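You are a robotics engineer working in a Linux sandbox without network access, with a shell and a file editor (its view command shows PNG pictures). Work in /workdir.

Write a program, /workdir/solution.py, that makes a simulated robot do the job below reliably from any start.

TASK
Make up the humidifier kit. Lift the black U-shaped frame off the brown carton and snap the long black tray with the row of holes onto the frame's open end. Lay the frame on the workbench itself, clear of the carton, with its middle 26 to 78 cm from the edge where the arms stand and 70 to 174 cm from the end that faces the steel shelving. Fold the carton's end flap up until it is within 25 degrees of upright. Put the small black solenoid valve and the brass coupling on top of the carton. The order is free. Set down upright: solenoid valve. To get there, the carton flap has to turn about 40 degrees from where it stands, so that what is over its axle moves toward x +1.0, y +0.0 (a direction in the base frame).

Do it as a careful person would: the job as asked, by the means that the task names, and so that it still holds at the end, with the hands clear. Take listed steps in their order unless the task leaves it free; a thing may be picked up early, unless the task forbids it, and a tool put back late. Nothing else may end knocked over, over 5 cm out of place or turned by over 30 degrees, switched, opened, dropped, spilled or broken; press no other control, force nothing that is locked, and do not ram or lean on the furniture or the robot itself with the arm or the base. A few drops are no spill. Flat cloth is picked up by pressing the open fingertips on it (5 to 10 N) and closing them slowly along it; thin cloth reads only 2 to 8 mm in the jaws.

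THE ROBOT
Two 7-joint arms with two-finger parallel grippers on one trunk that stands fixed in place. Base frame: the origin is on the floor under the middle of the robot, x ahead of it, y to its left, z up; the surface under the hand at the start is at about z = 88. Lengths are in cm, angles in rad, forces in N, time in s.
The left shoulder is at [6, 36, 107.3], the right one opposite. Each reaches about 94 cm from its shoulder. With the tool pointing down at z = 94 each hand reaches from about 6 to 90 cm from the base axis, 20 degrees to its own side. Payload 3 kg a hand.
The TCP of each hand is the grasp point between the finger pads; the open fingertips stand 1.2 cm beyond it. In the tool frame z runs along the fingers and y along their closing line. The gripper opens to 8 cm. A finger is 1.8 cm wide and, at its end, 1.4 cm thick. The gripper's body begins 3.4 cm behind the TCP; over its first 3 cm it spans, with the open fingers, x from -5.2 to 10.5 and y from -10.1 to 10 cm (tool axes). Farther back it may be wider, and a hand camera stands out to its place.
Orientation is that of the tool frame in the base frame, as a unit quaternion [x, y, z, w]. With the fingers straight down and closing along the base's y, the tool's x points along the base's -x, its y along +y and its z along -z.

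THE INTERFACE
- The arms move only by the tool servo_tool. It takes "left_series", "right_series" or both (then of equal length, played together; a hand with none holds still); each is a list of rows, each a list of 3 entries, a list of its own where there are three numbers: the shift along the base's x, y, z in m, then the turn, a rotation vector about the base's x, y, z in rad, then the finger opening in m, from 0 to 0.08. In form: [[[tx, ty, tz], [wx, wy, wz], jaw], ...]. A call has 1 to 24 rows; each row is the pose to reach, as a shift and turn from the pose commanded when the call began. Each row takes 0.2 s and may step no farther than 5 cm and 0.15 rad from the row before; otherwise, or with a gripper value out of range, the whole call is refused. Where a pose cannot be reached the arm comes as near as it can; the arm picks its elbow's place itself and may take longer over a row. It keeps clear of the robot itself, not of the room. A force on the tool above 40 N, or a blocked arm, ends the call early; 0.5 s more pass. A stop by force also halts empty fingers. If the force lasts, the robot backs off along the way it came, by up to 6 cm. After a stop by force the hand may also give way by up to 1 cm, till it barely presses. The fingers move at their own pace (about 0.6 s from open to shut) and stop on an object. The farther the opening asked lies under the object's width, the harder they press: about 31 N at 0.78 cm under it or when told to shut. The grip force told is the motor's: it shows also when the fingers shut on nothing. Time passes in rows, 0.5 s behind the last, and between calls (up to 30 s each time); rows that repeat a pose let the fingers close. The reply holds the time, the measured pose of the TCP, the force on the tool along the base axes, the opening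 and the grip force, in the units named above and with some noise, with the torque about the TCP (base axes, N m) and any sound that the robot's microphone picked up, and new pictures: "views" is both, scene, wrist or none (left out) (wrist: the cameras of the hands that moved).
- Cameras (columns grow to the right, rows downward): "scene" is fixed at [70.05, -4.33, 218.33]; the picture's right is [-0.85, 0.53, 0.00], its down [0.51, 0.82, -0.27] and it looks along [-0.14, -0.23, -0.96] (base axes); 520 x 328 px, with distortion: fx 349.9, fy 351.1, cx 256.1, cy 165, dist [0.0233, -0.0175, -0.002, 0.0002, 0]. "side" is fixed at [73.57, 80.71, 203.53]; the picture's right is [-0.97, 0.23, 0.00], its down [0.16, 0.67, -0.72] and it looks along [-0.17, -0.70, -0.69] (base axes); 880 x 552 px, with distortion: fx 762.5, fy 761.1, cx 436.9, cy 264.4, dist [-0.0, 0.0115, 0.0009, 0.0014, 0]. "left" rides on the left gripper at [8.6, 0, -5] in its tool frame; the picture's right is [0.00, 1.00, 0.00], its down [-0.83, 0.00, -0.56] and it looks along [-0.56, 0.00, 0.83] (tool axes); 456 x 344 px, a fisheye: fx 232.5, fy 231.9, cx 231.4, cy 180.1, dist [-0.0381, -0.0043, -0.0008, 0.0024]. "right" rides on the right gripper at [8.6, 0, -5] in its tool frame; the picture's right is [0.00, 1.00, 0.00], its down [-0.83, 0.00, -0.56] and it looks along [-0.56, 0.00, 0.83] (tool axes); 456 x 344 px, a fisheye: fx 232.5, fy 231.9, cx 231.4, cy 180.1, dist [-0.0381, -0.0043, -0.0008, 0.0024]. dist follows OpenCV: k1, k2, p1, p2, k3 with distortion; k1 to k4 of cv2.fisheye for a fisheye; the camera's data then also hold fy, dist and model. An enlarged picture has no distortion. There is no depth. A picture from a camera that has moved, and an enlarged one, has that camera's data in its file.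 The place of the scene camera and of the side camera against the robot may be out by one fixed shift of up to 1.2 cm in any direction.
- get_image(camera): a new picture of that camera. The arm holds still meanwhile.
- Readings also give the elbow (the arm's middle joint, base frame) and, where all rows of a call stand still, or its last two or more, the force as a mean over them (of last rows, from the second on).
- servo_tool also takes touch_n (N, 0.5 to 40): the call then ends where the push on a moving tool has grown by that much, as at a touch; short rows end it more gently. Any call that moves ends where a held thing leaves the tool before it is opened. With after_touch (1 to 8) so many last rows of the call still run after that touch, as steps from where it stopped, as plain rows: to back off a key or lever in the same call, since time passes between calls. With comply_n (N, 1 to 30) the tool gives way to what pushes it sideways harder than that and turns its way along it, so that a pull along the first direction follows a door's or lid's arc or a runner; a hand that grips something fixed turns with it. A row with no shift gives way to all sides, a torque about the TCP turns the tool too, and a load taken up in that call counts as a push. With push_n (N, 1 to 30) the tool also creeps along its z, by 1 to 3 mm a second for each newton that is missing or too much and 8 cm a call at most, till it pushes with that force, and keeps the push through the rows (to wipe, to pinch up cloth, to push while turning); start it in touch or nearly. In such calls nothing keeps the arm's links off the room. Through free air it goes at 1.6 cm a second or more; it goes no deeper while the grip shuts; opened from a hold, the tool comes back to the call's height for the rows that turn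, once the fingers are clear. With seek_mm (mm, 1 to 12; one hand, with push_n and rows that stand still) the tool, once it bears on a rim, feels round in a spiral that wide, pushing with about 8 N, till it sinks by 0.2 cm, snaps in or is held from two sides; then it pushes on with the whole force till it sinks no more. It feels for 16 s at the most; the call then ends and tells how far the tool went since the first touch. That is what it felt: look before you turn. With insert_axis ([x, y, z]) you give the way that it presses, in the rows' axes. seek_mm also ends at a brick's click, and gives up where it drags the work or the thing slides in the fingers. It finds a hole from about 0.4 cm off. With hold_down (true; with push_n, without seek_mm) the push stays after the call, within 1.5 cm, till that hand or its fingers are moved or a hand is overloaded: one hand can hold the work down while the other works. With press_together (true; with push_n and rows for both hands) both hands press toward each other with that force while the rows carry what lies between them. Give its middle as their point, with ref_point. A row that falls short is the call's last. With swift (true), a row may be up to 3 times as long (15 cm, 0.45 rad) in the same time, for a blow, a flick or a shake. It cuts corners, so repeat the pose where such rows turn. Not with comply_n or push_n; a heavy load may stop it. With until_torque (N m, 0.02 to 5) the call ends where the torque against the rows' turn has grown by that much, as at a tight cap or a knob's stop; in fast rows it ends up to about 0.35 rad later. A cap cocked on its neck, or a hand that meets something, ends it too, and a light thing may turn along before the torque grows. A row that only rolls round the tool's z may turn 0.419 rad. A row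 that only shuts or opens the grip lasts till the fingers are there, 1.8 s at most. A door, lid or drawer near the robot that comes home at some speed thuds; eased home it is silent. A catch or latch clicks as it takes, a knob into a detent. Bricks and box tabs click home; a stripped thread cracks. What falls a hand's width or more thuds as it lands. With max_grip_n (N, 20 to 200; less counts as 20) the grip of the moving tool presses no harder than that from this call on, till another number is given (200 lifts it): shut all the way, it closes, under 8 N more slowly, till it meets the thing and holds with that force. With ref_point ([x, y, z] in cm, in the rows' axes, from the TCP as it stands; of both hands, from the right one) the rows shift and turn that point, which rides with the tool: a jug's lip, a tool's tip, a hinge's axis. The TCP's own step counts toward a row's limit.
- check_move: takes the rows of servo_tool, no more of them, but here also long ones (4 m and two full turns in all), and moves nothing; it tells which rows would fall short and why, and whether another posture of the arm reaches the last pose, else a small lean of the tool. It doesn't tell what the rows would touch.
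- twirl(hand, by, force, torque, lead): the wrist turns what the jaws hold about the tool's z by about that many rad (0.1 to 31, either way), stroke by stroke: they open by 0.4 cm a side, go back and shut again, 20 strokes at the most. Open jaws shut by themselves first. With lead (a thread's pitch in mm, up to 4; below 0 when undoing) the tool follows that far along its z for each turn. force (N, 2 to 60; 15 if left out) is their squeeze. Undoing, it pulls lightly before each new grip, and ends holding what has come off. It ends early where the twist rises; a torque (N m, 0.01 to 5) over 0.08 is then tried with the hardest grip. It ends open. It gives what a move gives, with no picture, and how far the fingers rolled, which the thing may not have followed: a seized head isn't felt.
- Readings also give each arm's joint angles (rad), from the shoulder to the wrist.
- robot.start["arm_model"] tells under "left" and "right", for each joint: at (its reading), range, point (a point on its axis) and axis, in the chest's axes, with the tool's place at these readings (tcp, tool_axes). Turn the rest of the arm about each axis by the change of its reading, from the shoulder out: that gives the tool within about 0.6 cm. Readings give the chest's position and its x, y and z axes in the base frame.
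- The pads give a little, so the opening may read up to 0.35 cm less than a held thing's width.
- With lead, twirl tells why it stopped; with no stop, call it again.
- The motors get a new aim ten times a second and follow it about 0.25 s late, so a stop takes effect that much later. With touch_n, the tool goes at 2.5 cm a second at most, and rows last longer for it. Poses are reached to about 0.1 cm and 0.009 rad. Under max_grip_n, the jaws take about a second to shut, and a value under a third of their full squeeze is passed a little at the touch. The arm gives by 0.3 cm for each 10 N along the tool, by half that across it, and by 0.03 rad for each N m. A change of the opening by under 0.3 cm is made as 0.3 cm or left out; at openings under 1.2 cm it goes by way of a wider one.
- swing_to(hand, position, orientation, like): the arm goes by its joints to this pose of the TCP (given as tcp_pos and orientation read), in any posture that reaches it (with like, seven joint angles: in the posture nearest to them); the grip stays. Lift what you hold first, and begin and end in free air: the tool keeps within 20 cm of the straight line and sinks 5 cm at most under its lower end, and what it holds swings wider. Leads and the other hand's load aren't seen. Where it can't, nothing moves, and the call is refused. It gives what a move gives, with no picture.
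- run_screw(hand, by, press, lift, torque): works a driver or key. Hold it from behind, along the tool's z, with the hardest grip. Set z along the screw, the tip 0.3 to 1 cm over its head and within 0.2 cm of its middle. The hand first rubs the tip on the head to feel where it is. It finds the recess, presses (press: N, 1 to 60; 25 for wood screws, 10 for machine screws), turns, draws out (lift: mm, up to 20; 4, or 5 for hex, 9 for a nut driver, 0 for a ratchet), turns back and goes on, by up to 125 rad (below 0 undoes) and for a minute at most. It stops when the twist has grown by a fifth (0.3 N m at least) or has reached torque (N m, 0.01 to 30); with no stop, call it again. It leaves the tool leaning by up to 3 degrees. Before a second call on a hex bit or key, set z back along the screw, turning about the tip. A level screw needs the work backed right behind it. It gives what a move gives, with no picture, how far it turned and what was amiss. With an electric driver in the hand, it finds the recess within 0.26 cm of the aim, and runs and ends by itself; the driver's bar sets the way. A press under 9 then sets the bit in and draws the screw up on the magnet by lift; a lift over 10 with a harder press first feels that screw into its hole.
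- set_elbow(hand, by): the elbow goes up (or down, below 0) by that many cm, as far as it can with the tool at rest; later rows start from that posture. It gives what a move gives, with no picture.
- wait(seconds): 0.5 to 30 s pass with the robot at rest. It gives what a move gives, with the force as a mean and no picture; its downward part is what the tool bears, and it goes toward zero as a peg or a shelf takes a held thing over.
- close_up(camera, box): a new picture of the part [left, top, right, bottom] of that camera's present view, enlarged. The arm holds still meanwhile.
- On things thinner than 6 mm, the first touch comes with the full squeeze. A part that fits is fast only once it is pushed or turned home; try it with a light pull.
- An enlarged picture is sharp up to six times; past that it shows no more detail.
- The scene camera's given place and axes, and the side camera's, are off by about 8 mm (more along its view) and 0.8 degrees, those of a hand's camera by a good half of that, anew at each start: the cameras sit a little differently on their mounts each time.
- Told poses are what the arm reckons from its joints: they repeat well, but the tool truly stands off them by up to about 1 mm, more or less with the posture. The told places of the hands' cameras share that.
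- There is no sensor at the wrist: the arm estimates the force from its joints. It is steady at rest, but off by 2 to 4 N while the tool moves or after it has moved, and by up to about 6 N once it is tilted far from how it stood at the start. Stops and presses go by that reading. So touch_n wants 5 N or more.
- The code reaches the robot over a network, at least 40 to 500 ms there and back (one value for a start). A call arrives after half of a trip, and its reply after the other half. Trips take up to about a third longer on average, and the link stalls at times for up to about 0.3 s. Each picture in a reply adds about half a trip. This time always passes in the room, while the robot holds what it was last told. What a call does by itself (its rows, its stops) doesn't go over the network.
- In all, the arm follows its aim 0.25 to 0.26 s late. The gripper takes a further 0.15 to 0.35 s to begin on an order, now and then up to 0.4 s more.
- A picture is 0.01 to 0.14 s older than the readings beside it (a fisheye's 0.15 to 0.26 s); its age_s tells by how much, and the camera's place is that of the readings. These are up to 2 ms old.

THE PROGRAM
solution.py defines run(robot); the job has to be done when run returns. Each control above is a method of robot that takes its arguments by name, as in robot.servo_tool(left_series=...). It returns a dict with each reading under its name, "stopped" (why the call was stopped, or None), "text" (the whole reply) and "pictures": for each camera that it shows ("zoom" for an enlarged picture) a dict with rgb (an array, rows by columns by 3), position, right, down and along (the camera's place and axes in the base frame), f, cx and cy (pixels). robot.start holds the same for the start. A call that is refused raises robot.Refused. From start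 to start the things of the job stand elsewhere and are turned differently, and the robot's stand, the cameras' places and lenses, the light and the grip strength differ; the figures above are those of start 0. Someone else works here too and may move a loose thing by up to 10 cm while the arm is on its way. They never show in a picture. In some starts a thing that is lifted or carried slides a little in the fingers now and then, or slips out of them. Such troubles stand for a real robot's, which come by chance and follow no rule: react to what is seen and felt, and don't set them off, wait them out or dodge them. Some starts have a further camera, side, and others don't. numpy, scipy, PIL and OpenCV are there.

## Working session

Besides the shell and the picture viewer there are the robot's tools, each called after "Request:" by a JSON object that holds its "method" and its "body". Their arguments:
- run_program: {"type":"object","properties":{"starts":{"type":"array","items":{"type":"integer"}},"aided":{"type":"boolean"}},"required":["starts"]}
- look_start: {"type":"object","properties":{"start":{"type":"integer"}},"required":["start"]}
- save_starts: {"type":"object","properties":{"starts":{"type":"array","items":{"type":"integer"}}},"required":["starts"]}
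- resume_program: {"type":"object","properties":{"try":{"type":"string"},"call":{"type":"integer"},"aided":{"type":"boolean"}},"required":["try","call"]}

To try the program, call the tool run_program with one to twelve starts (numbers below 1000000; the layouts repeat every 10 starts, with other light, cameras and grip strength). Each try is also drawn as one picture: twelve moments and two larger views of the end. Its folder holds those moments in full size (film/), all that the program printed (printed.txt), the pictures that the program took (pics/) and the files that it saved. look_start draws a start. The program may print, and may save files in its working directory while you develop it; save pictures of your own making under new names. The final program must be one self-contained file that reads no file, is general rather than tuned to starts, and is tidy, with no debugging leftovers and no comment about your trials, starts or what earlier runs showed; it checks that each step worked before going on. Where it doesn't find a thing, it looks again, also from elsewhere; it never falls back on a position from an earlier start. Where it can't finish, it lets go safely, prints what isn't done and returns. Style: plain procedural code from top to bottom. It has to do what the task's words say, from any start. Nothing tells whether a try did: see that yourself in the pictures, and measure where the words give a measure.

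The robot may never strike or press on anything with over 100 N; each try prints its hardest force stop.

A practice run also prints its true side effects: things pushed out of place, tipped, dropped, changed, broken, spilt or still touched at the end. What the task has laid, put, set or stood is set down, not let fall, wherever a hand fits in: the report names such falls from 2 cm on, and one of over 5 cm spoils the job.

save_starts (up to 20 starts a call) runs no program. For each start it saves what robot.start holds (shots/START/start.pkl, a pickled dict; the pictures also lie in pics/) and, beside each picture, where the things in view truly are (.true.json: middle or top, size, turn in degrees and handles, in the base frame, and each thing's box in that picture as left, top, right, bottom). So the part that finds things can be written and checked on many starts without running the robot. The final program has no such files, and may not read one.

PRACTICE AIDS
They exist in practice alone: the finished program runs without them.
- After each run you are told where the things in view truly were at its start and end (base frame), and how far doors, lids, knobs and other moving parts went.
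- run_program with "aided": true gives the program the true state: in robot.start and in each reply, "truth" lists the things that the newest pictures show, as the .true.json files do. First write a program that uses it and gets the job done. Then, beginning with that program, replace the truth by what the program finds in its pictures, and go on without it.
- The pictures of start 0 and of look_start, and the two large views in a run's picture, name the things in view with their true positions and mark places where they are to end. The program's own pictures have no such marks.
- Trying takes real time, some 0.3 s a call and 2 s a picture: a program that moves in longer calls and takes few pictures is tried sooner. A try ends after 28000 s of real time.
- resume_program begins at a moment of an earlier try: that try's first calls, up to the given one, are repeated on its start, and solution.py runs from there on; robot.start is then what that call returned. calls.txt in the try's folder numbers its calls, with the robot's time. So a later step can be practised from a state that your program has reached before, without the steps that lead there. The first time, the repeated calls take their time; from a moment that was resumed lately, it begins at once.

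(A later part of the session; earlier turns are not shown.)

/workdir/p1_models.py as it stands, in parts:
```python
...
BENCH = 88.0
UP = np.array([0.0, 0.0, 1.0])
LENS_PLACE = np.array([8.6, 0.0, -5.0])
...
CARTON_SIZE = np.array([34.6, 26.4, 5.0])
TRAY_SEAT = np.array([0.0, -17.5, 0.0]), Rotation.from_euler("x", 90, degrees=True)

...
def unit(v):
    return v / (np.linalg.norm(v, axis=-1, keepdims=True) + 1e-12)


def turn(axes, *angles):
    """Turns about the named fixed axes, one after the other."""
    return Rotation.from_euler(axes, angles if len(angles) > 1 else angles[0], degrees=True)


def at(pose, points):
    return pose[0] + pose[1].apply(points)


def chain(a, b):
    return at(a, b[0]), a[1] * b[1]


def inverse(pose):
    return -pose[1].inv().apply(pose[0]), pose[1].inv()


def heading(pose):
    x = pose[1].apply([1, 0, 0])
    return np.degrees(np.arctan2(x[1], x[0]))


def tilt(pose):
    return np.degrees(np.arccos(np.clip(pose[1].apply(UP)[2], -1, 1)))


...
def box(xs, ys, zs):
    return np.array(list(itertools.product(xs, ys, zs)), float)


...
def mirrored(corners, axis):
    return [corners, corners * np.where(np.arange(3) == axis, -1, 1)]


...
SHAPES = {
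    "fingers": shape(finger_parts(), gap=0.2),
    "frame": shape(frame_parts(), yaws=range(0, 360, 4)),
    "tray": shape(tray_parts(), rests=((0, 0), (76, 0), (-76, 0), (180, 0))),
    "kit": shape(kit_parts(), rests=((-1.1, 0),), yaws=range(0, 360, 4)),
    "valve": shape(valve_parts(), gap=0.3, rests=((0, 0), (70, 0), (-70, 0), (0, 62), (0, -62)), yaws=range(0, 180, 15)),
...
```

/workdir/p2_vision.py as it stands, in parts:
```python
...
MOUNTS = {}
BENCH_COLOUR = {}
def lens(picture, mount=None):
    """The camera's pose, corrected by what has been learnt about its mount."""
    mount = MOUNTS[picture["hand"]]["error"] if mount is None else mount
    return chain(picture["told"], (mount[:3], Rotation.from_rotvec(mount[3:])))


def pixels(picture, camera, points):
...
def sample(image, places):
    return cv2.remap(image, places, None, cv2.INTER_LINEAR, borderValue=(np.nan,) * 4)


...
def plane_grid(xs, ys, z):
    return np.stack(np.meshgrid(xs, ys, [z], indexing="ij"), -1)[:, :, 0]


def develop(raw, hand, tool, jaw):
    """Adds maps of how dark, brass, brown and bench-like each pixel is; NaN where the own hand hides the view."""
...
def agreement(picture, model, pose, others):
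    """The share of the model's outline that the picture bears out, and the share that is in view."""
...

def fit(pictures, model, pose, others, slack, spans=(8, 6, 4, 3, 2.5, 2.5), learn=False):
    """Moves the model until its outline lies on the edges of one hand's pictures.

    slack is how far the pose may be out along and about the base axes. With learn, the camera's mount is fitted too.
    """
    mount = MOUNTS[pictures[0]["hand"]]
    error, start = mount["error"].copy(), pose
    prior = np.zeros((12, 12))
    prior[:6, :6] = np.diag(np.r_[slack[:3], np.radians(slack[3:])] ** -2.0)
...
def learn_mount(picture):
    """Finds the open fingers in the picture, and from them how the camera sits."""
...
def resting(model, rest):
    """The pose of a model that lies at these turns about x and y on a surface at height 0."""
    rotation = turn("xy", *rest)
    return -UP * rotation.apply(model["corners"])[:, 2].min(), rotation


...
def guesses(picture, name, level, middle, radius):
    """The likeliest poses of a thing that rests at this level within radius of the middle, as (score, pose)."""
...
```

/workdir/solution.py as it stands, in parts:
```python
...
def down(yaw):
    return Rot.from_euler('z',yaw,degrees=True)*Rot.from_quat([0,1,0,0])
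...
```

```bash
cd /workdir && cat > p3_find.py <<'E'


# ---------------------------------------------------------------- recognising the things

PLACES = {}
FLAT = np.array([1.5, 1.5, 0.01, 0.02, 0.02, 6.0])
LOOSE = np.array([1.5, 1.5, 1.0, 6.0, 6.0, 6.0])
SURE = 0.5


def on_carton(points, margin=0.0):
    local = at(inverse(PLACES["carton"]), points)
    return np.all(np.abs(local[..., :2]) < CARTON_SIZE[:2] / 2 - margin, axis=-1)


def level(points):
    """The height of the surface under the points."""
    return BENCH + (CARTON_SIZE[2] * on_carton(points) if "carton" in PLACES else 0)


def body(name, pose):
    return at(pose, SHAPES[name]["corners"])


def besides(*names):
    return {name: pose for name, pose in PLACES.items() if name not in names}


def judged(pictures, name, guess, slack):
    """The fitted pose, led by how well the two pictures that bear it out best do so."""
    pose = fit(pictures, SHAPES[name], guess, besides(name), slack)
    views = [agreement(picture, SHAPES[name], pose, besides(name)) for picture in pictures]
    return np.mean(sorted(share * min(1, seen / 0.6) for share, seen in views)[-2:]), pose


def polished(pictures, name, guess, slack, pivot=None):
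    """The best of the fits that begin at the guess and at poses around it, turned about the pivot."""
    best = judged(pictures, name, guess, slack)
    for step in np.vstack([np.diag(slack), -np.diag(slack)])[np.tile(slack > 0.4, 2)]:
        (place, rotation), twist = best[1], Rotation.from_rotvec(step[3:], degrees=True)
        middle = place if pivot is None else pivot
        moved = middle + twist.apply(place - middle) + step[:3], twist * rotation
        trial = judged(pictures, name, moved, slack)
        if trial[0] > best[0] + 0.01:
            best = trial
    return best


def recognise(pictures, name, radius):
    """Searches the pictures within this radius of their aims, and notes the thing's place if it is there."""
    found = []
    for picture, height in itertools.product(pictures, (BENCH, BENCH + CARTON_SIZE[2])):
        for _, guess in guesses(picture, name, height, picture["aim"], radius):
            if name == "frame" or height == (BENCH if name == "carton" else level(guess[0])):
                found.append(judged(pictures, name, guess, FLAT))
    leaders = [pose for _, pose in sorted(found, key=lambda fitted: -fitted[0])[:4]]
    share, pose = max((polished(pictures, name, pose, FLAT) for pose in leaders), key=lambda fitted: fitted[0],
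                      default=(0, None))
    if leaders and name != "carton":
        leaning = polished(pictures, name, pose, LOOSE)
        if leaning[0] > share + 0.1 or tilt(pose) > 10:
            share, pose = leaning
    if share > SURE:
        PLACES[name] = pose
    return share > SURE


def straight_edge(pictures, xs, ys, axis):
    """Where the clearest straight edge at the bench's height crosses this axis."""
    steps = []
    for picture in pictures:
        colours = np.log(cv2.GaussianBlur(picture["rgb"].astype(np.float32), (0, 0), 0.8) + 10)
        colours[np.isnan(picture["maps"][..., 0])] = np.nan
        strip = np.moveaxis(sample(colours, pixels(picture, lens(picture), plane_grid(xs, ys, BENCH))), axis, 0)
        steps.append(np.nan_to_num(np.abs(strip[4:] - strip[:-4]).max(2)))
    return (xs, ys)[axis][2 + np.percentile(np.max(steps, axis=0), 25, axis=1).argmax()]


def flap_angle(picture):
    """The flap's angle from upright, read off its upper fold: the outermost edge with brown card on its inner side."""
    angles = np.arange(-5, 70, 0.5)
    folds = FLAP_AXLE + turn("y", -angles).apply(FLAP_HEIGHT * UP)
    lines = folds[:, None] + box((0,), range(-9, 10), (0,))
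    inner, outer = (at(PLACES["carton"], (lines + (s, 0, 0)).reshape(-1, 3)).reshape(lines.shape) for s in (0.15, -0.15))
    brown = [sample(picture["maps"], pixels(picture, lens(picture), side))[..., 2] for side in (inner, outer)]
    drop = np.nan_to_num(brown[0] - brown[1]).mean(1)
    peaks = (drop[1:-1] >= drop[:-2]) & (drop[1:-1] > drop[2:]) & (drop[1:-1] > 0.2)
    return angles[1:-1][peaks].max() if peaks.any() else np.inf
E
cat > p4_move.py <<'E'


# ---------------------------------------------------------------- moving

DOWN = Rotation.from_quat([0, 1, 0, 0])
SHOULDERS = {"left": np.array([6.0, 36.0]), "right": np.array([6.0, -36.0])}
PARKS = {"left": np.array([40.0, 45.0, 122.0]), "right": np.array([40.0, -55.0, 122.0])}
OTHER = {"left": "right", "right": "left"}
NOW, JAWS, HELD = {}, {}, {}


class Setback(Exception):
    """A step has not worked; the job goes on from a fresh look."""


def tool(hand):
    return np.array(NOW[hand + "_tcp_pos"], float), Rotation.from_quat(NOW[hand + "_orientation"])


def bearing(hand, point):
    x, y = point[:2] - SHOULDERS[hand]
    return np.degrees(np.arctan2(y, x))


def raised(pose, height):
    return pose[0] + height * UP, pose[1]


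def withdrawn(pose, distance):
    return at(pose, -distance * UP), pose[1]


def path(start, goal, pace):
    """Poses from start to goal. Turns go by way of the neutral heading, which spares the wrist's stops."""
    a, b = ((pose[1] * DOWN.inv()).as_rotvec() for pose in (start, goal))
    count = int(max(np.linalg.norm(goal[0] - start[0]) / pace, np.linalg.norm(b - a) / 0.12)) + 1
    return [(start[0] + s * (goal[0] - start[0]), Rotation.from_rotvec(a + s * (b - a)) * DOWN)
            for s in np.arange(1, count + 1) / count]


def series(hand, poses):
    place, rotation = tool(hand)
    return {hand + "_series": [[((p - place) / 100).tolist(), (r * rotation.inv()).as_rotvec().tolist(), JAWS[hand] / 100]
                               for p, r in poses]}


def send(robot, hand, poses, **options):
    """Plays up to 24 poses and keeps track of what the hands hold. Tells whether the call ran to its end."""
    NOW.update(robot.servo_tool(**series(hand, poses), **options))
    stop = NOW["stopped"] or ""
    for holder, (name, seat) in list(HELD.items()):
        PLACES[name] = pose = chain(tool(holder), seat)
        if NOW[holder + "_width"] < 1.5 or (holder == hand and "left the tool" in stop):
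            del HELD[holder]
            PLACES[name] = raised(pose, level(pose[0]) - body(name, pose)[:, 2].min())
            raise Setback(f"the {name} slipped out of the hand")
    if stop and "touch_n" not in options:
        raise Setback(f"the {hand} arm was stopped")
    return not stop


def move(robot, hand, goal, pace, **options):
    poses = path(tool(hand), goal, pace)
    return all(send(robot, hand, poses[i:i + 24], **options) for i in range(0, len(poses), 24))


def nudge(robot, hand, shift):
    place, rotation = tool(hand)
    send(robot, hand, [(place + shift, rotation)] * 2)


def set_jaw(robot, hand, opening, **options):
    JAWS[hand] = opening
    send(robot, hand, [tool(hand)] * 4, **options)


def hand_solids(opening):
    """Boxes in the tool frame around the gripper's body, its camera and its fingers."""
    tip = box((-0.9, 0.9), (opening / 2, opening / 2 + 1.5), (-0.6, 1.2))
    link = box((-1, 1), (opening / 2 + 0.8, opening / 2 + 2.6), (-3.4, -0.6))
    housings = [box((-5.2, 5.2), (-10.1, 10.1), (-20, -3.4)), box((0, 11), (-5, 5), (-12, -3.4))]
    return housings + mirrored(tip, 1) + mirrored(link, 1)


def headroom(solids, pose):
    corners = at(pose, np.vstack(solids))
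    return np.min(corners[:, 2] - level(corners))


def elbowroom(solids, pose, things):
    """How far the boxes around these solids, carried by the pose, stay from the things."""
    gaps = [np.inf]
    for name, place in things.items():
        points = at(chain(inverse(pose), place), SHAPES[name]["marks"][:, 0])
        gaps += [np.maximum(solid.min(0) - points, points - solid.max(0)).max(1).min() for solid in solids]
    return min(gaps)


def in_reach(robot, hand, poses):
    fewer = poses[::-(len(poses) // 24 + 1)][::-1]
    return "every row is in reach" in robot.check_move(**series(hand, fewer))["text"]


def route(hand, goal):
    """Stops on the lowest way to the goal (up, across, down) that keeps clear of all things; None if there is none."""
    name, seat = HELD.get(hand, (None, None))
    solids = hand_solids(NOW[hand + "_width"]) + ([body(name, seat)] if name else [])
    start = tool(hand)

    def room(pose):
        return min(headroom(solids, pose), elbowroom(solids, pose, besides(name)))

    margins = min(1.5, room(start) - 0.3), 1.5, min(1.5, room(goal) - 0.3)
    for height in BENCH + np.array([7, 10, 14, 18, 24, 30]) if margins[2] > 0.2 else ():
        over = [raised(pose, max(0, height - at(pose, np.vstack(solids))[:, 2].min())) for pose in (start, goal)]
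        legs = zip([start] + over, over + [goal], margins)
        if all(room(pose) >= margin for a, b, margin in legs for pose in path(a, b, 2)):
            return over + [goal]
    return None


def travel(robot, hand, options):
    """Each option is a list of poses. Goes to the first pose of the first option that can be done, and tells which."""
    for index, (goal, *onward) in enumerate(options):
        stops = route(hand, goal)
        if stops is None:
            continue
        legs = zip([tool(hand)] + stops, stops + onward)
        if in_reach(robot, hand, [pose for a, b in legs for pose in path(a, b, 8)]):
            for stop in stops:
                if np.linalg.norm(stop[0] - tool(hand)[0]) > 0.1 or (stop[1] * tool(hand)[1].inv()).magnitude() > 0.01:
                    move(robot, hand, stop, 2.5 if hand in HELD else 4)
            return index
    return None


def go(robot, hand, options):
    index = travel(robot, hand, options)
    if index is None:
        raise Setback(f"the {hand} hand has no free way")
    return index


def park(robot, hand):
    if hand not in HELD and np.linalg.norm(tool(hand)[0] - PARKS[hand]) > 1:
        go(robot, hand, [[(PARKS[hand], DOWN)]])


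# ---------------------------------------------------------------- looking

SIGHT = np.array([-0.378, 0.0, 0.926])
SURVEYS = {"left": ((48, -5), (48, 22), (78, 10), (62, 50)), "right": ((45, -30), (72, -25), (72, -60), (45, -62))}
VIEW_DISTANCES = {"frame": 32, "kit": 32, "carton": 32, "tray": 24, "valve": 20, "coupling": 20}


def photo(robot, hand):
    send(robot, hand, [tool(hand)] * 2, views="wrist")
    return develop(NOW["pictures"][hand], hand, tool(hand), NOW[hand + "_width"])


def aims(lean, yaw):
    """Turns of the tool for a view: the wanted lean, then ones that reach farther."""
    return [turn("yz", angle, yaw) * DOWN for angle in (lean, lean - 12, lean - 24)]


def look(robot, hand, target, distance, rotations):
    """A list with a picture of the target from the first of these views that is free, or an empty list."""
    views = [[(target - rotation.apply(far * SIGHT + LENS_PLACE), rotation)]
             for far in (distance, distance + 7) for rotation in rotations]
    return [] if travel(robot, hand, views) is None else [dict(photo(robot, hand), aim=target)]


def survey(robot, hand):
    park(robot, OTHER[hand])
    return [picture for x, y in SURVEYS[hand] for picture in look(robot, hand, np.array([x, y, BENCH]), 42, aims(22, 0))]


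def hand_for(name):
    return "left" if name in ("frame", "kit") or (name in ("valve", "coupling") and PLACES[name][0][1] > 20) else "right"


def inspect(robot, name):
    """Looks at a thing's last known place from three sides, and tells whether it is there or nearby."""
    hand, target = hand_for(name), PLACES[name][0]
    park(robot, OTHER[hand])
    pictures = [picture for lean, yaw in ((8, -55), (8, 55), (22, 0))
                for picture in look(robot, hand, target, VIEW_DISTANCES[name], aims(lean, bearing(hand, target) + yaw))]
    if len(pictures) < 2 or not recognise(pictures, name, 13):
        return False
    if name == "tray" and tilt(PLACES[name]) < 1:
        PLACES[name] = fit(pictures, SHAPES[name], PLACES[name], besides(name), FLAT, spans=(3, 2.5, 2, 2), learn=True)
    return True


def locate(robot, name):
    """Finds a thing where it was last seen, or else anywhere on the bench."""
    if name in PLACES and inspect(robot, name):
        return
    for hand in ("left", "right") if name in ("frame", "kit", "carton") else ("right", "left"):
        if hand not in HELD and recognise(survey(robot, hand), name, 34) and inspect(robot, name):
            return
    raise Setback(f"the {name} is not to be seen")
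E
cat > p5_job.py <<'E'


# ---------------------------------------------------------------- taking and setting down

GRIPS = {
    "frame": dict(point=(0, 17.2, 2.25), opening=6, force=200, widths={0: (2.7, 3.3)}, leans=(0,), flips=(0,)),
    "tray": dict(point=(0, 0, 0.4), opening=8, force=200, widths={0: (4.3, 4.65)}, leans=(0,), flips=(0, 180)),
    "valve": dict(point=(0, 0, 4.0), opening=7, force=25, widths={90: (2.8, 3.6), 0: (2.7, 4.2)},
                  leans=range(-60, 61, 10), flips=(0,)),
    "coupling": dict(point=(0, 0, 0.3), opening=8, force=25, widths={90: (4.8, 5.5), 0: (2.0, 3.3)},
                     leans=range(-60, 61, 10), flips=(0,)),
}
GRIPS["kit"] = GRIPS["frame"]
ROOM = {}


def slant(pose):
    """How far the tool leans from pointing straight down."""
    return 180 - tilt(pose)


def off_bearing(hand, pose):
    return abs((heading((pose[0], pose[1] * DOWN.inv())) - bearing(hand, pose[0]) + 180) % 360 - 180)


def upright(name, place, yaw):
    return chain((np.asarray(place, float), turn("z", yaw)), resting(SHAPES[name], SHAPES[name]["rests"][0]))


def grips(hand, name, things):
    """Grips that keep clear of these things and let the thing be set down upright, the handiest first.

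    Each is (cost, the thing's pose, the tool's pose in the thing's frame, the range of widths to expect).
    """
    spec, found = GRIPS[name], []
    solids = hand_solids(spec["opening"])
    sides = (0, 180) if len(spec["leans"]) > 1 else (0,)
    for (rank, (way, widths)), side, lean, flip in itertools.product(
            enumerate(spec["widths"].items()), sides, spec["leans"], spec["flips"]):
        pose = chain(PLACES[name], (np.zeros(3), turn("z", flip)))
        grip = np.array(spec["point"], float), turn("yz", lean, way + side) * DOWN
        grasp, standing = chain(pose, grip), chain(upright(name, (0, 0, 0), 0), grip)
        if (min(headroom(solids, grasp), at(standing, np.vstack(solids))[:, 2].min()) > 0.2
                and min(elbowroom(solids, raised(grasp, height), things) for height in (0, 2, 4)) > 0.8):
            cost = rank + (slant(grasp) + abs(lean)) / 30 + (off_bearing(hand, grasp) / 90) ** 2
            found.append((cost, pose, grip, widths))
    return sorted(found, key=lambda option: option[0])


def hover(name, pose, grip):
    """The tool's pose just short of the grip, with the fingertips a little above the thing."""
    grasp = chain(pose, grip)
    return withdrawn(grasp, (body(name, pose)[:, 2].max() + 2.7 - grasp[0][2]) / max(np.cos(np.radians(slant(grasp))), 0.6))


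def take(robot, hand, name):
    set_jaw(robot, hand, GRIPS[name]["opening"])
    options = grips(hand, name, besides(name))
    _, pose, grip, widths = options[go(robot, hand, [[hover(name, *o[1:3]), chain(*o[1:3])] for o in options])]
    share, seen = judged([photo(robot, hand)], name, pose, FLAT / 2)
    if share < 0.4 or np.linalg.norm(seen[0] - pose[0]) > 1.2:
        raise Setback(f"the {name} is no longer where it was")
    move(robot, hand, hover(name, seen, grip), 1)
    if not move(robot, hand, chain(seen, grip), 0.4, touch_n=8):
        raise Setback(f"the fingers met something on their way to the {name}")
    set_jaw(robot, hand, 0, max_grip_n=GRIPS[name]["force"])
    if not widths[0] < NOW[hand + "_width"] < widths[1]:
        raise Setback(f"the fingers did not close on the {name} as they should")
    HELD[hand] = name, inverse(grip)
    move(robot, hand, raised(tool(hand), 2), 0.7)


def note_pose(hand, pose):
    """Takes a held thing to be at this pose."""
    name = HELD[hand][0]
    HELD[hand], PLACES[name] = (name, chain(inverse(tool(hand)), pose)), pose


def check_load(robot, hand):
    """Looks at how the held thing lies in the fingers now."""
    name, picture = HELD[hand][0], photo(robot, hand)
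    before = judged([picture], name, PLACES[name], FLAT / 1e4)[0]
    share, pose = polished([picture], name, PLACES[name], np.array([0.5, 0.5, 0.5, 3, 3, 3]), tool(hand)[0])
    if share > max(before + 0.1, 0.4):
        note_pose(hand, pose)


def let_go(robot, hand, opening):
    HELD.pop(hand, None)
    set_jaw(robot, hand, opening)
    move(robot, hand, withdrawn(tool(hand), 7), 1.5)


def set_down(robot, hand, spots):
    """Sets the held thing down in the first of these poses that the hand can get it to."""
    name, seat = HELD[hand]
    solids = hand_solids(GRIPS[name]["opening"])
    spots = [spot for spot in spots if elbowroom(solids, chain(spot, inverse(seat)), besides(name, "carton")) > 1.5][:60]
    goals = [chain(spot, inverse(seat)) for spot in spots]
    spot = spots[go(robot, hand, [[raised(goal, 2.5), goal] for goal in goals])]
    check_load(robot, hand)
    goal = chain(spot, inverse(HELD[hand][1]))
    move(robot, hand, raised(goal, 2), 0.7)
    move(robot, hand, raised(goal, -0.3), 0.12, touch_n=6)
    let_go(robot, hand, GRIPS[name]["opening"])
    PLACES[name] = spot


def free_spots(hand, name, places, yaws, gap, cost):
    """Upright poses of the held thing at these places that leave a gap to the other things, the cheapest first."""
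    solid, seat, ranked = [SHAPES[name]["corners"]], HELD[hand][1], []
    for place, yaw in itertools.product(places, yaws):
        spot = upright(name, place, yaw)
        grasp = chain(spot, inverse(seat))
        if np.linalg.norm(grasp[0][:2] - SHOULDERS[hand]) < 80 and off_bearing(hand, grasp) < 110:
            ranked.append((cost(spot) + off_bearing(hand, grasp) / 15, spot))
    things = besides(name) if places[0][2] == BENCH else besides(name, "carton")
    return [spot for _, spot in sorted(ranked, key=lambda item: item[0])[:1500] if elbowroom(solid, spot, things) > gap]


def clutter(name, pose):
    """The share of the ground under a pose that did not look like bare bench in the survey."""
    low, high = SHAPES[name]["corners"].min(0) - 2, SHAPES[name]["corners"].max(0) + 2
    ground = at(pose, box(np.linspace(low[0], high[0], 12), np.linspace(low[1], high[1], 12), (0,)))
    return 1 - np.nan_to_num(sample(ROOM["bare"], np.float32(ground[None, :, 1::-1] + (100, 0)))).mean()


def zone(margin):
    """Where the frame's middle has to lie, as ranges of x and y."""
    edge, end = ROOM["edge"], ROOM["end"]
    return (edge + 26 + margin, edge + 78 - margin), (end - 174 + margin, end - 70 - margin)


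def put_on_bench(robot, hand):
    """Sets the held thing down on free bench nearby; the frame goes where it has to end."""
    name = HELD[hand][0]
    here = PLACES[name][0]
    if name in ("frame", "kit"):
        (xs, ys), yaws, gap = zone(6), range(-30, 61, 15), 3
    else:
        (xs, ys), yaws, gap = ((ROOM["edge"] + 18, 75), (-70, 35)), range(0, 360, 30), 10
    places = box(np.arange(*xs, 1.5 if gap < 5 else 4), np.arange(*ys, 4), (BENCH,))
    set_down(robot, hand, free_spots(hand, name, places, yaws, gap,
                                     lambda spot: np.linalg.norm(spot[0] - here) + 40 * clutter(name, spot)))


# ---------------------------------------------------------------- the steps of the job

def get_bearings(robot):
    """Learns how the cameras sit, and where the things and the bench's edges are."""
    for hand in OTHER:
        set_jaw(robot, hand, 8)
        park(robot, hand)
    for hand in OTHER:
        learn_mount(photo(robot, hand))
    left = survey(robot, "left")
    for name in ("frame", "carton"):
        recognise(left, name, 34)
    right = survey(robot, "right")
    for name in ("coupling", "tray", "valve"):
        recognise(right, name, 34)
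    ROOM["edge"] = edge = straight_edge(right, np.arange(12, 45, 0.4), np.arange(-70.0, -20), 0)
    ROOM["end"] = straight_edge(left, edge + np.arange(3.0, 48), np.arange(50, 125, 0.4), 1)
    ground = plane_grid(np.arange(0.0, 125), np.arange(-100.0, 100), BENCH)
    ROOM["bare"] = np.max([np.nan_to_num(sample(picture["maps"], pixels(picture, lens(picture), ground))[..., 3])
                           for picture in left + right], axis=0)
    return True


def fold_flap(robot):
    """Pushes the flap up with the side of the shut fingers."""
    locate(robot, "carton")
    carton = PLACES["carton"]
    pictures = look(robot, "right", at(carton, (-14.8, 0, 0)), 30, aims(10, heading(carton)))
    if pictures:
        PLACES["carton"] = carton = judged(pictures, "carton", carton, FLAT / 3)[1]
        if flap_angle(pictures[0]) < 23:
            return True
    start, end = ((at(carton, FLAP_AXLE + (x, 0, 3.4)), turn("z", heading(carton)) * DOWN) for x in (-6.5, -2.0))
    if elbowroom(hand_solids(0), end, besides("carton")) < 0.5:
        raise Setback("something is in the way at the flap")
    set_jaw(robot, "right", 0)
    go(robot, "right", [[start, end]])
    move(robot, "right", end, 0.35)
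    move(robot, "right", start, 1)
    move(robot, "right", raised(start, 12), 3)
    return False


def right_tray(robot):
    """Tips a tray that lies on its side back on its feet, by pushing its upper flange."""
    pose = PLACES["tray"]
    push = unit(-pose[1].apply(UP) * (1, 1, 0))
    if tilt(pose) > 120:
        raise Setback("the tray lies upside down")
    flange = max((at(pose, (0, y, 2.4)) for y in (-3.5, 3.5)), key=lambda point: point[2])
    yaw = np.degrees(np.arctan2(push[1], push[0]))
    rotations = sorted((turn("z", yaw + side) * DOWN for side in (0, 180)), key=lambda r: off_bearing("right", (flange, r)))
    strokes = [[(flange + ahead * push + rise * UP, rotation) for ahead, rise in ((-3.5, -0.6), (-0.9, -0.6), (4.6, 0.2))]
               for rotation in rotations]
    set_jaw(robot, "right", 0)
    for pose in strokes[go(robot, "right", strokes)][1:]:
        move(robot, "right", pose, 0.4, touch_n=10)
    move(robot, "right", raised(tool("right"), 8), 2)


def hold_frame(robot):
    """Holds the frame level over the carton, with room for the other hand at its open end and over the tray."""
    carton = PLACES["carton"][0]
    y = max(carton[1] + 1, body("tray", PLACES["tray"])[:, 1].max() + 30.5)
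    place = np.array([np.clip(carton[0] + 3, 48, 58), y, BENCH + 17.5])
    if np.linalg.norm(PLACES["frame"][0] - place) > 2:
        go(robot, "left", [[chain((place, turn("z", 0)), inverse(HELD["left"][1]))]])


def measure_frame(robot):
    """Finds the held frame with the other hand's camera."""
    target = at(PLACES["frame"], (-5, -17.5, 0))
    pictures = [picture for roll in (0, 35)
                for picture in look(robot, "right", target, 26, [turn("yx", lean, roll) * DOWN for lean in (25, 13)])]
    if len(pictures) < 2:
        raise Setback("there is no room to look at the frame")
    share, pose = polished(pictures, "frame", PLACES["frame"], np.array([0.5, 0.3, 0.8, 3, 3, 1.5]), tool("left")[0])
    if share < SURE:
        raise Setback("the frame is not to be seen in the hand")
    note_pose("left", fit(pictures, SHAPES["frame"], pose, besides("frame"), LOOSE, spans=(3, 2.5, 2, 2)))


def slide_in(robot, frame, offset):
    """Leads the tray between the frame's arms in short steps, and tells whether it got to its seat unhindered."""
    def goal(short):
        return chain(chain(frame, (TRAY_SEAT[0] + (offset[0], -short, offset[1]), TRAY_SEAT[1])), inverse(HELD["right"][1]))

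    move(robot, "right", goal(5), 1)
    rest = tool("left")[0]
    for short in np.arange(4.4, 0.5, -0.35):
        move(robot, "right", goal(short), 1)
        if (tool("left")[0] - rest)[1] > 0.04:
            move(robot, "right", goal(5), 0.5)
            return False
    return True


def snap_tray(robot):
    """Pushes the tray home against the frame in the other hand, and tries it with a light pull."""
    frame = PLACES["frame"]
    inward = frame[1].apply([0, 1, 0])
    near = chain(chain(frame, TRAY_SEAT), inverse(HELD["right"][1]))
    go(robot, "right", [[withdrawn(near, 8), withdrawn(near, 3)]])
    check_load(robot, "right")
    rest, snapped = tool("left")[0], False
    for offset in ((0, 0), (0, -0.3), (0, 0.3), (0.25, 0), (-0.25, 0), (0, -0.6)):
        if slide_in(robot, frame, offset):
            break
    else:
        raise Setback("the tray does not slide into the frame")
    while not snapped and (tool("left")[0] - rest) @ inward < 0.55 and -np.dot(NOW["right_wrist_force"], inward) < 35:
        nudge(robot, "right", 0.25 * inward)
        snapped = "snap" in NOW["text"]
    for wanted in (0, 0, -0.04):
        nudge(robot, "right", 3 * (wanted - (tool("left")[0] - rest) @ inward) * inward)
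    fast = (tool("left")[0] - rest) @ inward < -0.02
    if not snapped and not fast:
        move(robot, "right", withdrawn(tool("right"), 7), 0.7)
        raise Setback("the tray did not snap on")
    nudge(robot, "right", 0.12 * inward)
    HELD["left"], PLACES["kit"] = ("kit", HELD["left"][1]), PLACES.pop("frame")
    del PLACES["tray"]
    let_go(robot, "right", 8)


def join(robot):
    if "left" in HELD:
        hold_frame(robot)
    locate(robot, "tray")
    if tilt(PLACES["tray"]) > 30:
        right_tray(robot)
        return
    for name in ("valve", "coupling"):
        if name in PLACES and not grips("right", "tray", {name: PLACES[name]}):
            locate(robot, name)
            take(robot, "right", name)
            put_on_bench(robot, "right")
            return
    if "left" not in HELD:
        locate(robot, "frame")
        take(robot, "left", "frame")
    hold_frame(robot)
    measure_frame(robot)
    take(robot, "right", "tray")
    snap_tray(robot)


def make_kit(robot):
    """Snaps the tray on the frame and lays them on the bench."""
    if "kit" not in PLACES:
        join(robot)
        return False
    if "left" not in HELD:
        locate(robot, "kit")
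        pose = PLACES["kit"]
        in_zone = all(low < value < high for value, (low, high) in zip(pose[0], zone(3)))
        if in_zone and tilt(pose) < 4 and elbowroom([SHAPES["kit"]["corners"]], pose, besides("kit")) > 1:
            return True
        take(robot, "left", "kit")
    park(robot, "right")
    put_on_bench(robot, "left")
    return False


def put_on_carton(robot, name, x):
    locate(robot, name)
    if on_carton(PLACES[name][0], 3.5) and (name != "valve" or tilt(PLACES[name]) < 10):
        return True
    hand = hand_for(name)
    take(robot, hand, name)
    wanted = at(PLACES["carton"], (x, 0, 0))
    places = at(PLACES["carton"], box(np.arange(-10, 11, 2.5), (-5, 0, 5), (0,)))
    set_down(robot, hand, free_spots(hand, name, places, range(0, 360, 30), 3, lambda spot: np.linalg.norm(spot[0] - wanted)))
    return False


def put_coupling(robot):
    return put_on_carton(robot, "coupling", -5)


def put_valve(robot):
    return put_on_carton(robot, "valve", 5)


def free_hands(robot, keep=()):
    """Sets down what the hands hold, but for the things to keep, and opens the empty ones clear of everything."""
    for hand in ("right", "left"):
        if hand not in HELD:
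            if elbowroom(hand_solids(NOW[hand + "_width"]), tool(hand), PLACES) < 1:
                let_go(robot, hand, max(JAWS[hand], min(8, NOW[hand + "_width"] + 3.5)))
            if JAWS[hand] < 8:
                set_jaw(robot, hand, 8)
        elif HELD[hand][0] not in keep:
            put_on_bench(robot, hand)


def finish(robot):
    free_hands(robot)
    for hand in OTHER:
        park(robot, hand)
    return True


def achieve(robot, step, tries):
    """Repeats a step until it finds its part of the job done, and tells whether it has."""
    for _ in range(tries):
        try:
            free_hands(robot, ("frame", "kit") if step is make_kit else ())
            if step(robot):
                return True
        except (Setback, robot.Refused) as setback:
            print(f"Setback: {setback}.")
    return False


def run(robot):
    for memory in (MOUNTS, BENCH_COLOUR, PLACES, ROOM, NOW, HELD):
        memory.clear()
    NOW.update(robot.start)
    JAWS.update(left=8, right=8)
    steps = {"the flap is not up": (fold_flap, 4), "the frame is not laid with the tray on it": (make_kit, 12),
             "the coupling is not on the carton": (put_coupling, 7), "the valve is not on the carton": (put_valve, 7)}
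    undone = list(steps)
    if achieve(robot, get_bearings, 3):
        for _ in range(2):
            undone = [words for words, (step, tries) in steps.items() if not achieve(robot, step, tries)]
    achieve(robot, finish, 3)
    print("Not done: " + "; ".join(undone) + "." if undone else "The kit is made up.")
E
python3 - <<'E'
s=open('/workdir/p1_models.py').read()
s=s.replace("TRAY_SEAT = ","FLAP_AXLE, FLAP_HEIGHT = np.array([-17.4, 0.0, -4.9]), 4.55\nTRAY_SEAT = ",1)
open('/workdir/p1_models.py','w').write(s)
s=open('/workdir/p2_vision.py').read()
s=s.replace("spans=(8, 6, 4, 3, 2.5, 2.5)","spans=(9, 6, 4, 3, 2.5, 2.5)")
open('/workdir/p2_vision.py','w').write(s)
E
cat > dbg.py <<'E'


# ======== DEBUG
import pickle, time
NAMES={'frame':'new pad frame','kit':'new pad frame','tray':'clean distribution tray','valve':'solenoid valve','coupling':'brass coupling','carton':'water panel carton'}
LOG=[];TRUTH={};EV=[]
def show(ps): return f"{np.round(ps[0],2).tolist()} {np.round(ps[1].as_euler('xyz',degrees=True),1).tolist()}"
def terr(n,ps):
    t=TRUTH.get(NAMES[n])
    if not t: return ''
    c={'carton':(0,0,-2.5),'valve':(0,0,2.95)}.get(n,(0,0,0))
    return f" err{np.round(at(ps,c)-t['centre'],2).tolist()} y{t['yaw']} t{t['tilt']}"
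def say(*a): print(f"[{NOW.get('time',0):.0f}|{len(LOG)}]",*a)
_photo=photo
def photo(robot,hand):
    p=_photo(robot,hand)
    t=NOW.get('truth')
    if t is not None:
        TRUTH.clear();TRUTH.update({o['name']:o for o in (t['things'] if isinstance(t,dict) else t)})
    p['n']=len(LOG)
    LOG.append(dict(raw=NOW['pictures'][hand],hand=hand,tool=tool(hand),jaw=NOW[hand+'_width'],truth=dict(TRUTH),places=dict(PLACES),held=dict(HELD),
        mounts={h:dict(m) for h,m in MOUNTS.items()},colour=dict(BENCH_COLOUR),time=NOW['time']))
    return p
_polished=polished;LAST=[]
def polished(pictures,name,guess,slack,pivot=None):
    r=_polished(pictures,name,guess,slack,pivot);LAST.append(r);return r
_recognise=recognise
def recognise(pictures,name,radius):
    LAST.clear();t=time.time();EV.append(('recognise',name,radius,[p['n'] for p in pictures],[p['aim'] for p in pictures],dict(PLACES)))
    r=_recognise(pictures,name,radius)
    say('rec',name,radius,r,[round(float(x[0]),2) for x in LAST],(show(PLACES[name])+terr(name,PLACES[name])) if r else '',f'{time.time()-t:.0f}s')
    return r
_judged=judged
def judged(pictures,name,guess,slack):
    r=_judged(pictures,name,guess,slack)
    if np.array_equal(slack,FLAT/2):
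        EV.append(('hover',name,pictures[0]['n'],guess));say('hover',name,round(r[0],2),np.round(r[1][0]-guess[0],2).tolist(),terr(name,r[1]))
    return r
_check_load=check_load
def check_load(robot,hand):
    LAST.clear();n=HELD[hand][0];b=PLACES[n];_check_load(robot,hand);EV.append(('load',n,len(LOG)-1,b))
    d=chain(inverse(b),LAST[-1][1])
    say('load',n,round(LAST[-1][0],2),'delta',show(d),'used' if PLACES[n] is LAST[-1][1] else 'kept',terr(n,PLACES[n]),'w',NOW[hand+'_width'])
_measure_frame=measure_frame
def measure_frame(robot):
    LAST.clear();b=PLACES['frame']
    try:_measure_frame(robot)
    finally: EV.append(('air',len(LOG)-1,b));say('air',[round(x[0],2) for x in LAST],'delta',show(chain(inverse(b),PLACES['frame'])),terr('frame',PLACES['frame']))
_slide_in=slide_in
def slide_in(robot,frame,offset):
    r=_slide_in(robot,frame,offset);say('slide',offset,r);return r
_nudge=nudge
def nudge(robot,hand,shift):
    _nudge(robot,hand,shift);print('   n',round(float(shift[1]),2),NOW['left_tcp_pos'][1],NOW['right_tcp_pos'][1],NOW['right_wrist_force'][1],'SNAP'*('snap' in NOW['text']),end=';')
_flap_angle=flap_angle
def flap_angle(p):
    r=_flap_angle(p);say('flap',r,TRUTH.get('carton flap',{}).get('now'));return r
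_send=send
def send(robot,hand,poses,**o):
    try: return _send(robot,hand,poses,**o)
    finally:
        if NOW['stopped']: say('STOP',hand,NOW['stopped'][:100],NOW[hand+'_tcp_pos'])
        if 'thud' in NOW['text']: say('thud')
_take=take
def take(robot,hand,name):
    _take(robot,hand,name);say('took',name,'w',NOW[hand+'_width'],'g',NOW[hand+'_grasp_force'],'slant',round(slant(tool(hand))))
_set_down=set_down
def set_down(robot,hand,spots):
    n=HELD[hand][0];_set_down(robot,hand,spots);say('set',n,show(PLACES[n]))
_get_bearings=get_bearings
def get_bearings(robot):
    r=_get_bearings(robot);say('edges',round(ROOM['edge'],1),round(ROOM['end'],1));return r
_run=run
def run(robot):
    t=time.time()
    try: _run(robot)
    finally:
        say('real',round(time.time()-t));pickle.dump(dict(log=LOG,ev=EV,room=ROOM),open('data.pkl','wb'))
E
cat > build.sh <<'E'
#!/bin/bash
cat p1_models.py p2_vision.py p3_find.py p4_move.py p5_job.py > clean.py
cat clean.py "$@" > solution.py
python3 -c "exec(open('solution.py').read())"
E
./build.sh dbg.py && wc -l clean.py
```

```text
1089 clean.py
```

Request:
{"method": "run_program", "body": {"starts": [12], "aided": true}}

```text
start 12: the program ran to its end; ended at 360 s after 231 calls; force stops 0; side effects: water tray tipped; pad frame is still touched; picture: runs/013_start12/film.png
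truly, at the start (base frame, cm): new pad frame middle [48.0, -4.8, 95.8], turned 180.0 degrees; grey workbench top [77.0, -35.0, 88.0], turned -90.0 degrees; carton flap middle [26.1, -2.0, 89.7], turned to 45.0 degrees (shut 0.0, open 170.0); brass coupling middle [36.0, -64.9, 89.4], turned -34.0 degrees; water panel carton middle [45.1, -2.0, 90.5], turned 0.0 degrees; solenoid valve middle [54.9, -47.7, 90.9], turned -19.0 degrees; clean distribution tray middle [50.0, -35.0, 90.5], turned 0.0 degrees; tuck tongue middle [25.1, -2.0, 91.9], turned to -0.0 degrees (shut 0.0, open 95.0)
truly, at the end (base frame, cm): new pad frame middle [48.4, 9.3, 105.1], turned -180.0 degrees; grey workbench top [77.0, -35.0, 88.0], turned -90.0 degrees; carton flap middle [27.3, -2.0, 90.3], turned to 18.5 degrees (shut 0.0, open 170.0); brass coupling middle [36.0, -64.9, 89.4], turned -34.0 degrees; water panel carton middle [45.5, -2.0, 90.5], turned 0.0 degrees; solenoid valve middle [54.9, -47.7, 90.9], turned -19.0 degrees; ink pad middle [60.4, 48.5, 88.6], turned -90.0 degrees; ink pad lid middle [67.8, 48.5, 88.2], turned to 180.0 degrees (shut 0.0, open 180.0); clean distribution tray middle [50.9, -8.3, 95.9], turned -19.0 degrees; tuck tongue middle [27.4, -2.0, 92.7], turned to 0.2 degrees (shut 0.0, open 95.0); rubber stamp middle [64.0, 60.0, 91.9], turned -86.0 degrees
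truly, parts that move: carton flap turns from 0 (shut) to 170 (open) degrees: 45 at the start, 18.4 to 45 on the way, 18.5 at the end; tuck tongue turns from 0 (shut) to 95 (open) degrees: -0 at the start, -0 to 0.3 on the way, 0.2 at the end; ink pad lid turns from 0 (shut) to 180 (open) degrees: 180 at the start, 180 to 180 on the way, 180 at the end; parcel scale tare button slides from 0 (shut) to 2 (open) mm: -0 at the start, -0 to -0 on the way, -0 at the end; spray bottle trigger turns from 0 (shut) to 20 (open) degrees: -0 at the start, -0 to -0 on the way, -0 at the end; power switch turns from 0 (shut) to 70 (open) degrees: 0 at the start, 0 to 0 on the way, 0 at the end; humidity dial turns from 0 (shut) to 270 (open) degrees: 0 at the start, 0 to 0 on the way, 0 at the end
 -5.6 ;   n -0.3 26.44 -8.68 0.3 ;   n 0.12 26.49 -8.63 -0.3 ;Setback: the left hand has no free way.
Setback: the left hand has no free way.
Setback: the left hand has no free way.
Setback: the left hand has no free way.
Setback: the left hand has no free way.
Setback: the left hand has no free way.
Setback: the left hand has no free way.
Setback: the left hand has no free way.
Setback: the left hand has no free way.
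Setback: the left hand has no free way.
Setback: the left hand has no free way.
Setback: the left hand has no free way.
Setback: the left hand has no free way.
Setback: the left hand has no free way.
Setback: the left hand has no free way.
Setback: the left hand has no free way.
Setback: the left hand has no free way.
Setback: the left hand has no free way.
Setback: the left hand has no free way.
Setback: the left hand has no free way.
Setback: the left hand has no free way.
Setback: the left hand has no free way.
Setback: the left hand has no free way.
Setback: the left hand has no free way.
Setback: the left hand has no free way.
Setback: the left hand has no free way.
Setback: the left hand has no free way.
Setback: the left hand has no free way.
Setback: the left hand has no free way.
Setback: the left hand has no free way.
Setback: the left hand has no free way.
Setback: the left hand has no free way.
Setback: the left hand has no free way.
Setback: the left hand has no free way.
Setback: the left hand has no free way.
Setback: the left hand has no free way.
Setback: the left hand has no free way.
Setback: the left hand has no free way.
Setback: the left hand has no free way.
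Setback: the left hand has no free way.
Setback: the left hand has no free way.
Setback: the left hand has no free way.
Setback: the left hand has no free way.
Setback: the left hand has no free way.
Setback: the left hand has no free way.
Setback: the left hand has no free way.
Setback: the left hand has no free way.
Setback: the left hand has no free way.
Setback: the left hand has no free way.
Setback: the left hand has no free way.
Setback: the left hand has no free way.
Setback: the left hand has no free way.
Setback: the left hand has no free way.
Setback: the left hand has no free way.
Setback: the left hand has no free way.
Setback: the left hand has no free way.
Setback: the left hand has no free way.
Not done: the flap is not up; the frame is not laid with the tray on it; the coupling is not on the carton; the valve is not on the carton.
[360|37] real 443
```

```bash
cd /workdir && grep -v "no free way" runs/013_start12/printed.txt | cut -c1-900; tail -5 runs/013_start12/calls.txt | cut -c1-200
```

```text
[30|6] rec frame 34 True [0.74, 0.74, 0.65, 0.49, 0.75] [47.84, -4.9, 95.81] [0.0, -0.0, -0.1] err[-0.16, -0.1, 0.01] y180.0 t90 9s
[30|6] rec carton 34 True [0.94, 0.94, 0.66, 0.66] [44.86, -2.03, 93.0] [-0.0, 0.0, -0.3] err[-0.24, -0.03, -0.0] y0.0 t0 2s
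[61|10] rec coupling 34 True [0.95, 0.51, 0.41, 0.39, 0.95] [35.87, -65.11, 89.3] [-0.0, 0.0, 146.3] err[-0.13, -0.21, -0.1] y-34.0 t0 3s
[61|10] rec tray 34 True [0.87, 0.87, 0.63, 0.63, 0.87] [49.87, -35.15, 90.49] [-0.0, -0.0, 179.9] err[-0.13, -0.15, -0.01] y0.0 t0 23s
[61|10] rec valve 34 True [0.89, 0.89, 0.89, 0.89, 0.9] [54.69, -48.28, 88.0] [0.0, -0.0, 161.0] err[-0.21, -0.58, 0.05] y-19.0 t0 10s
[61|10] edges 24.8 65.6
[108|13] rec carton 13 True [0.91, 0.91, 0.91, 0.67] [45.05, -2.14, 93.0] [-0.0, 0.0, -0.3] err[-0.05, -0.14, -0.0] y0.0 t0 2s
[114|14] flap 46.5 45.0
[140|17] rec carton 13 True [0.92, 0.92, 0.92, 0.74] [45.45, -2.11, 93.0] [-0.0, 0.0, -0.3] err[-0.05, -0.11, -0.0] y0.0 t0 2s
[145|18] flap 19.0 18.5
[158|21] rec tray 13 True [0.77, 0.77, 0.49, 0.41, 0.79] [49.96, -35.11, 90.48] [0.0, -0.0, 179.9] err[-0.04, -0.11, -0.02] y0.0 t0 13s
[188|24] rec frame 13 True [0.88, 0.89, 0.89, 0.57, 0.87] [48.18, -4.74, 95.8] [-0.0, 0.0, 0.2] err[-0.22, 0.06, -0.0] y-180.0 t90 8s
[201|25] hover frame 0.55 [0.01, -0.14, 0.0]  err[-0.21, -0.08, -0.0] y-180.0 t90
[207|25] took frame w 3.01 g 39.4 slant 0
[216|27] air [np.float64(0.82)] delta [0.11, -0.07, 0.28] [-0.2, 0.1, -0.2]  err[0.0, -0.08, -0.01] y180.0 t90
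[223|28] hover tray 0.64 [-0.02, -0.0, 0.0]  err[0.03, -0.04, -0.01] y0.0 t0
[230|28] took tray w 4.5 g 38.9 slant 0
[236|29] load tray 0.13 delta [0.11, -0.01, 0.12] [0.2, -0.4, 0.2] kept  err[-0.05, -0.02, 0.06] y-1.0 t90 w 4.5
[247|29] slide (0, 0) True
   n 0.25 16.12 -19.25 -1.1 ;   n 0.25 16.15 -19.08 -2.7 ;   n 0.25 16.25 -18.97 -5.0 ;   n 0.25 16.37 -18.84 -10.2 ;   n 0.25 16.47 -18.76 -9.9 ;   n 0.25 16.57 -18.64 -12.5 ;   n 0.25 16.67 -18.53 -17.0 ;   n -1.65 16.13 -19.38 -0.3 ;   n -0.03 16.14 -19.4 -0.4 ;   n -0.18 16.13 -19.65 0.1 ;Setback: the tray did not snap on.
[268|30] load tray 0.23 delta [0.4, -0.01, 0.13] [0.3, -0.8, 0.0] kept  err[-0.01, -0.04, 0.0] y30.0 t0 w 4.5
[274|30] STOP right stopped in row 20 (right hand): the force on the tool changed by as much as was asked; the commanded [74.84, -30.01, 90.87]
[277|30] set tray [74.8, -30.0, 90.5] [0.0, 0.0, 30.0]
[292|33] rec tray 13 True [0.83, 0.46, 0.44, 0.44, 0.83] [74.94, -29.98, 90.49] [0.0, 0.0, 30.4] err[0.04, -0.08, -0.01] y30.0 t0 11s
[310|35] air [np.float64(0.81)] delta [0.07, 0.04, -0.06] [0.3, 0.1, 0.1]  err[0.08, 0.01, -0.02] y-180.0 t90
[317|36] hover tray 0.66 [-0.04, -0.01, 0.0]  err[-0.0, -0.07, -0.01] y30.0 t0
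[324|36] took tray w 4.5 g 39.1 slant 0
[331|37] load tray 0.12 delta [0.4, -0.0, 0.04] [-0.0, 0.3, -0.2] kept  err[0.02, 0.03, 0.02] y0.0 t90 w 4.5
[342|37] slide (0, 0) True
Not done: the flap is not up; the frame is not laid with the tray on it; the coupling is not on the carton; the valve is not on the carton.
[360|37] real 443
227 352.6 s servo_tool
228 354.6 s servo_tool
229 356.2 s servo_tool
230 356.3 s check_move
231 359.8 s servo_tool
```

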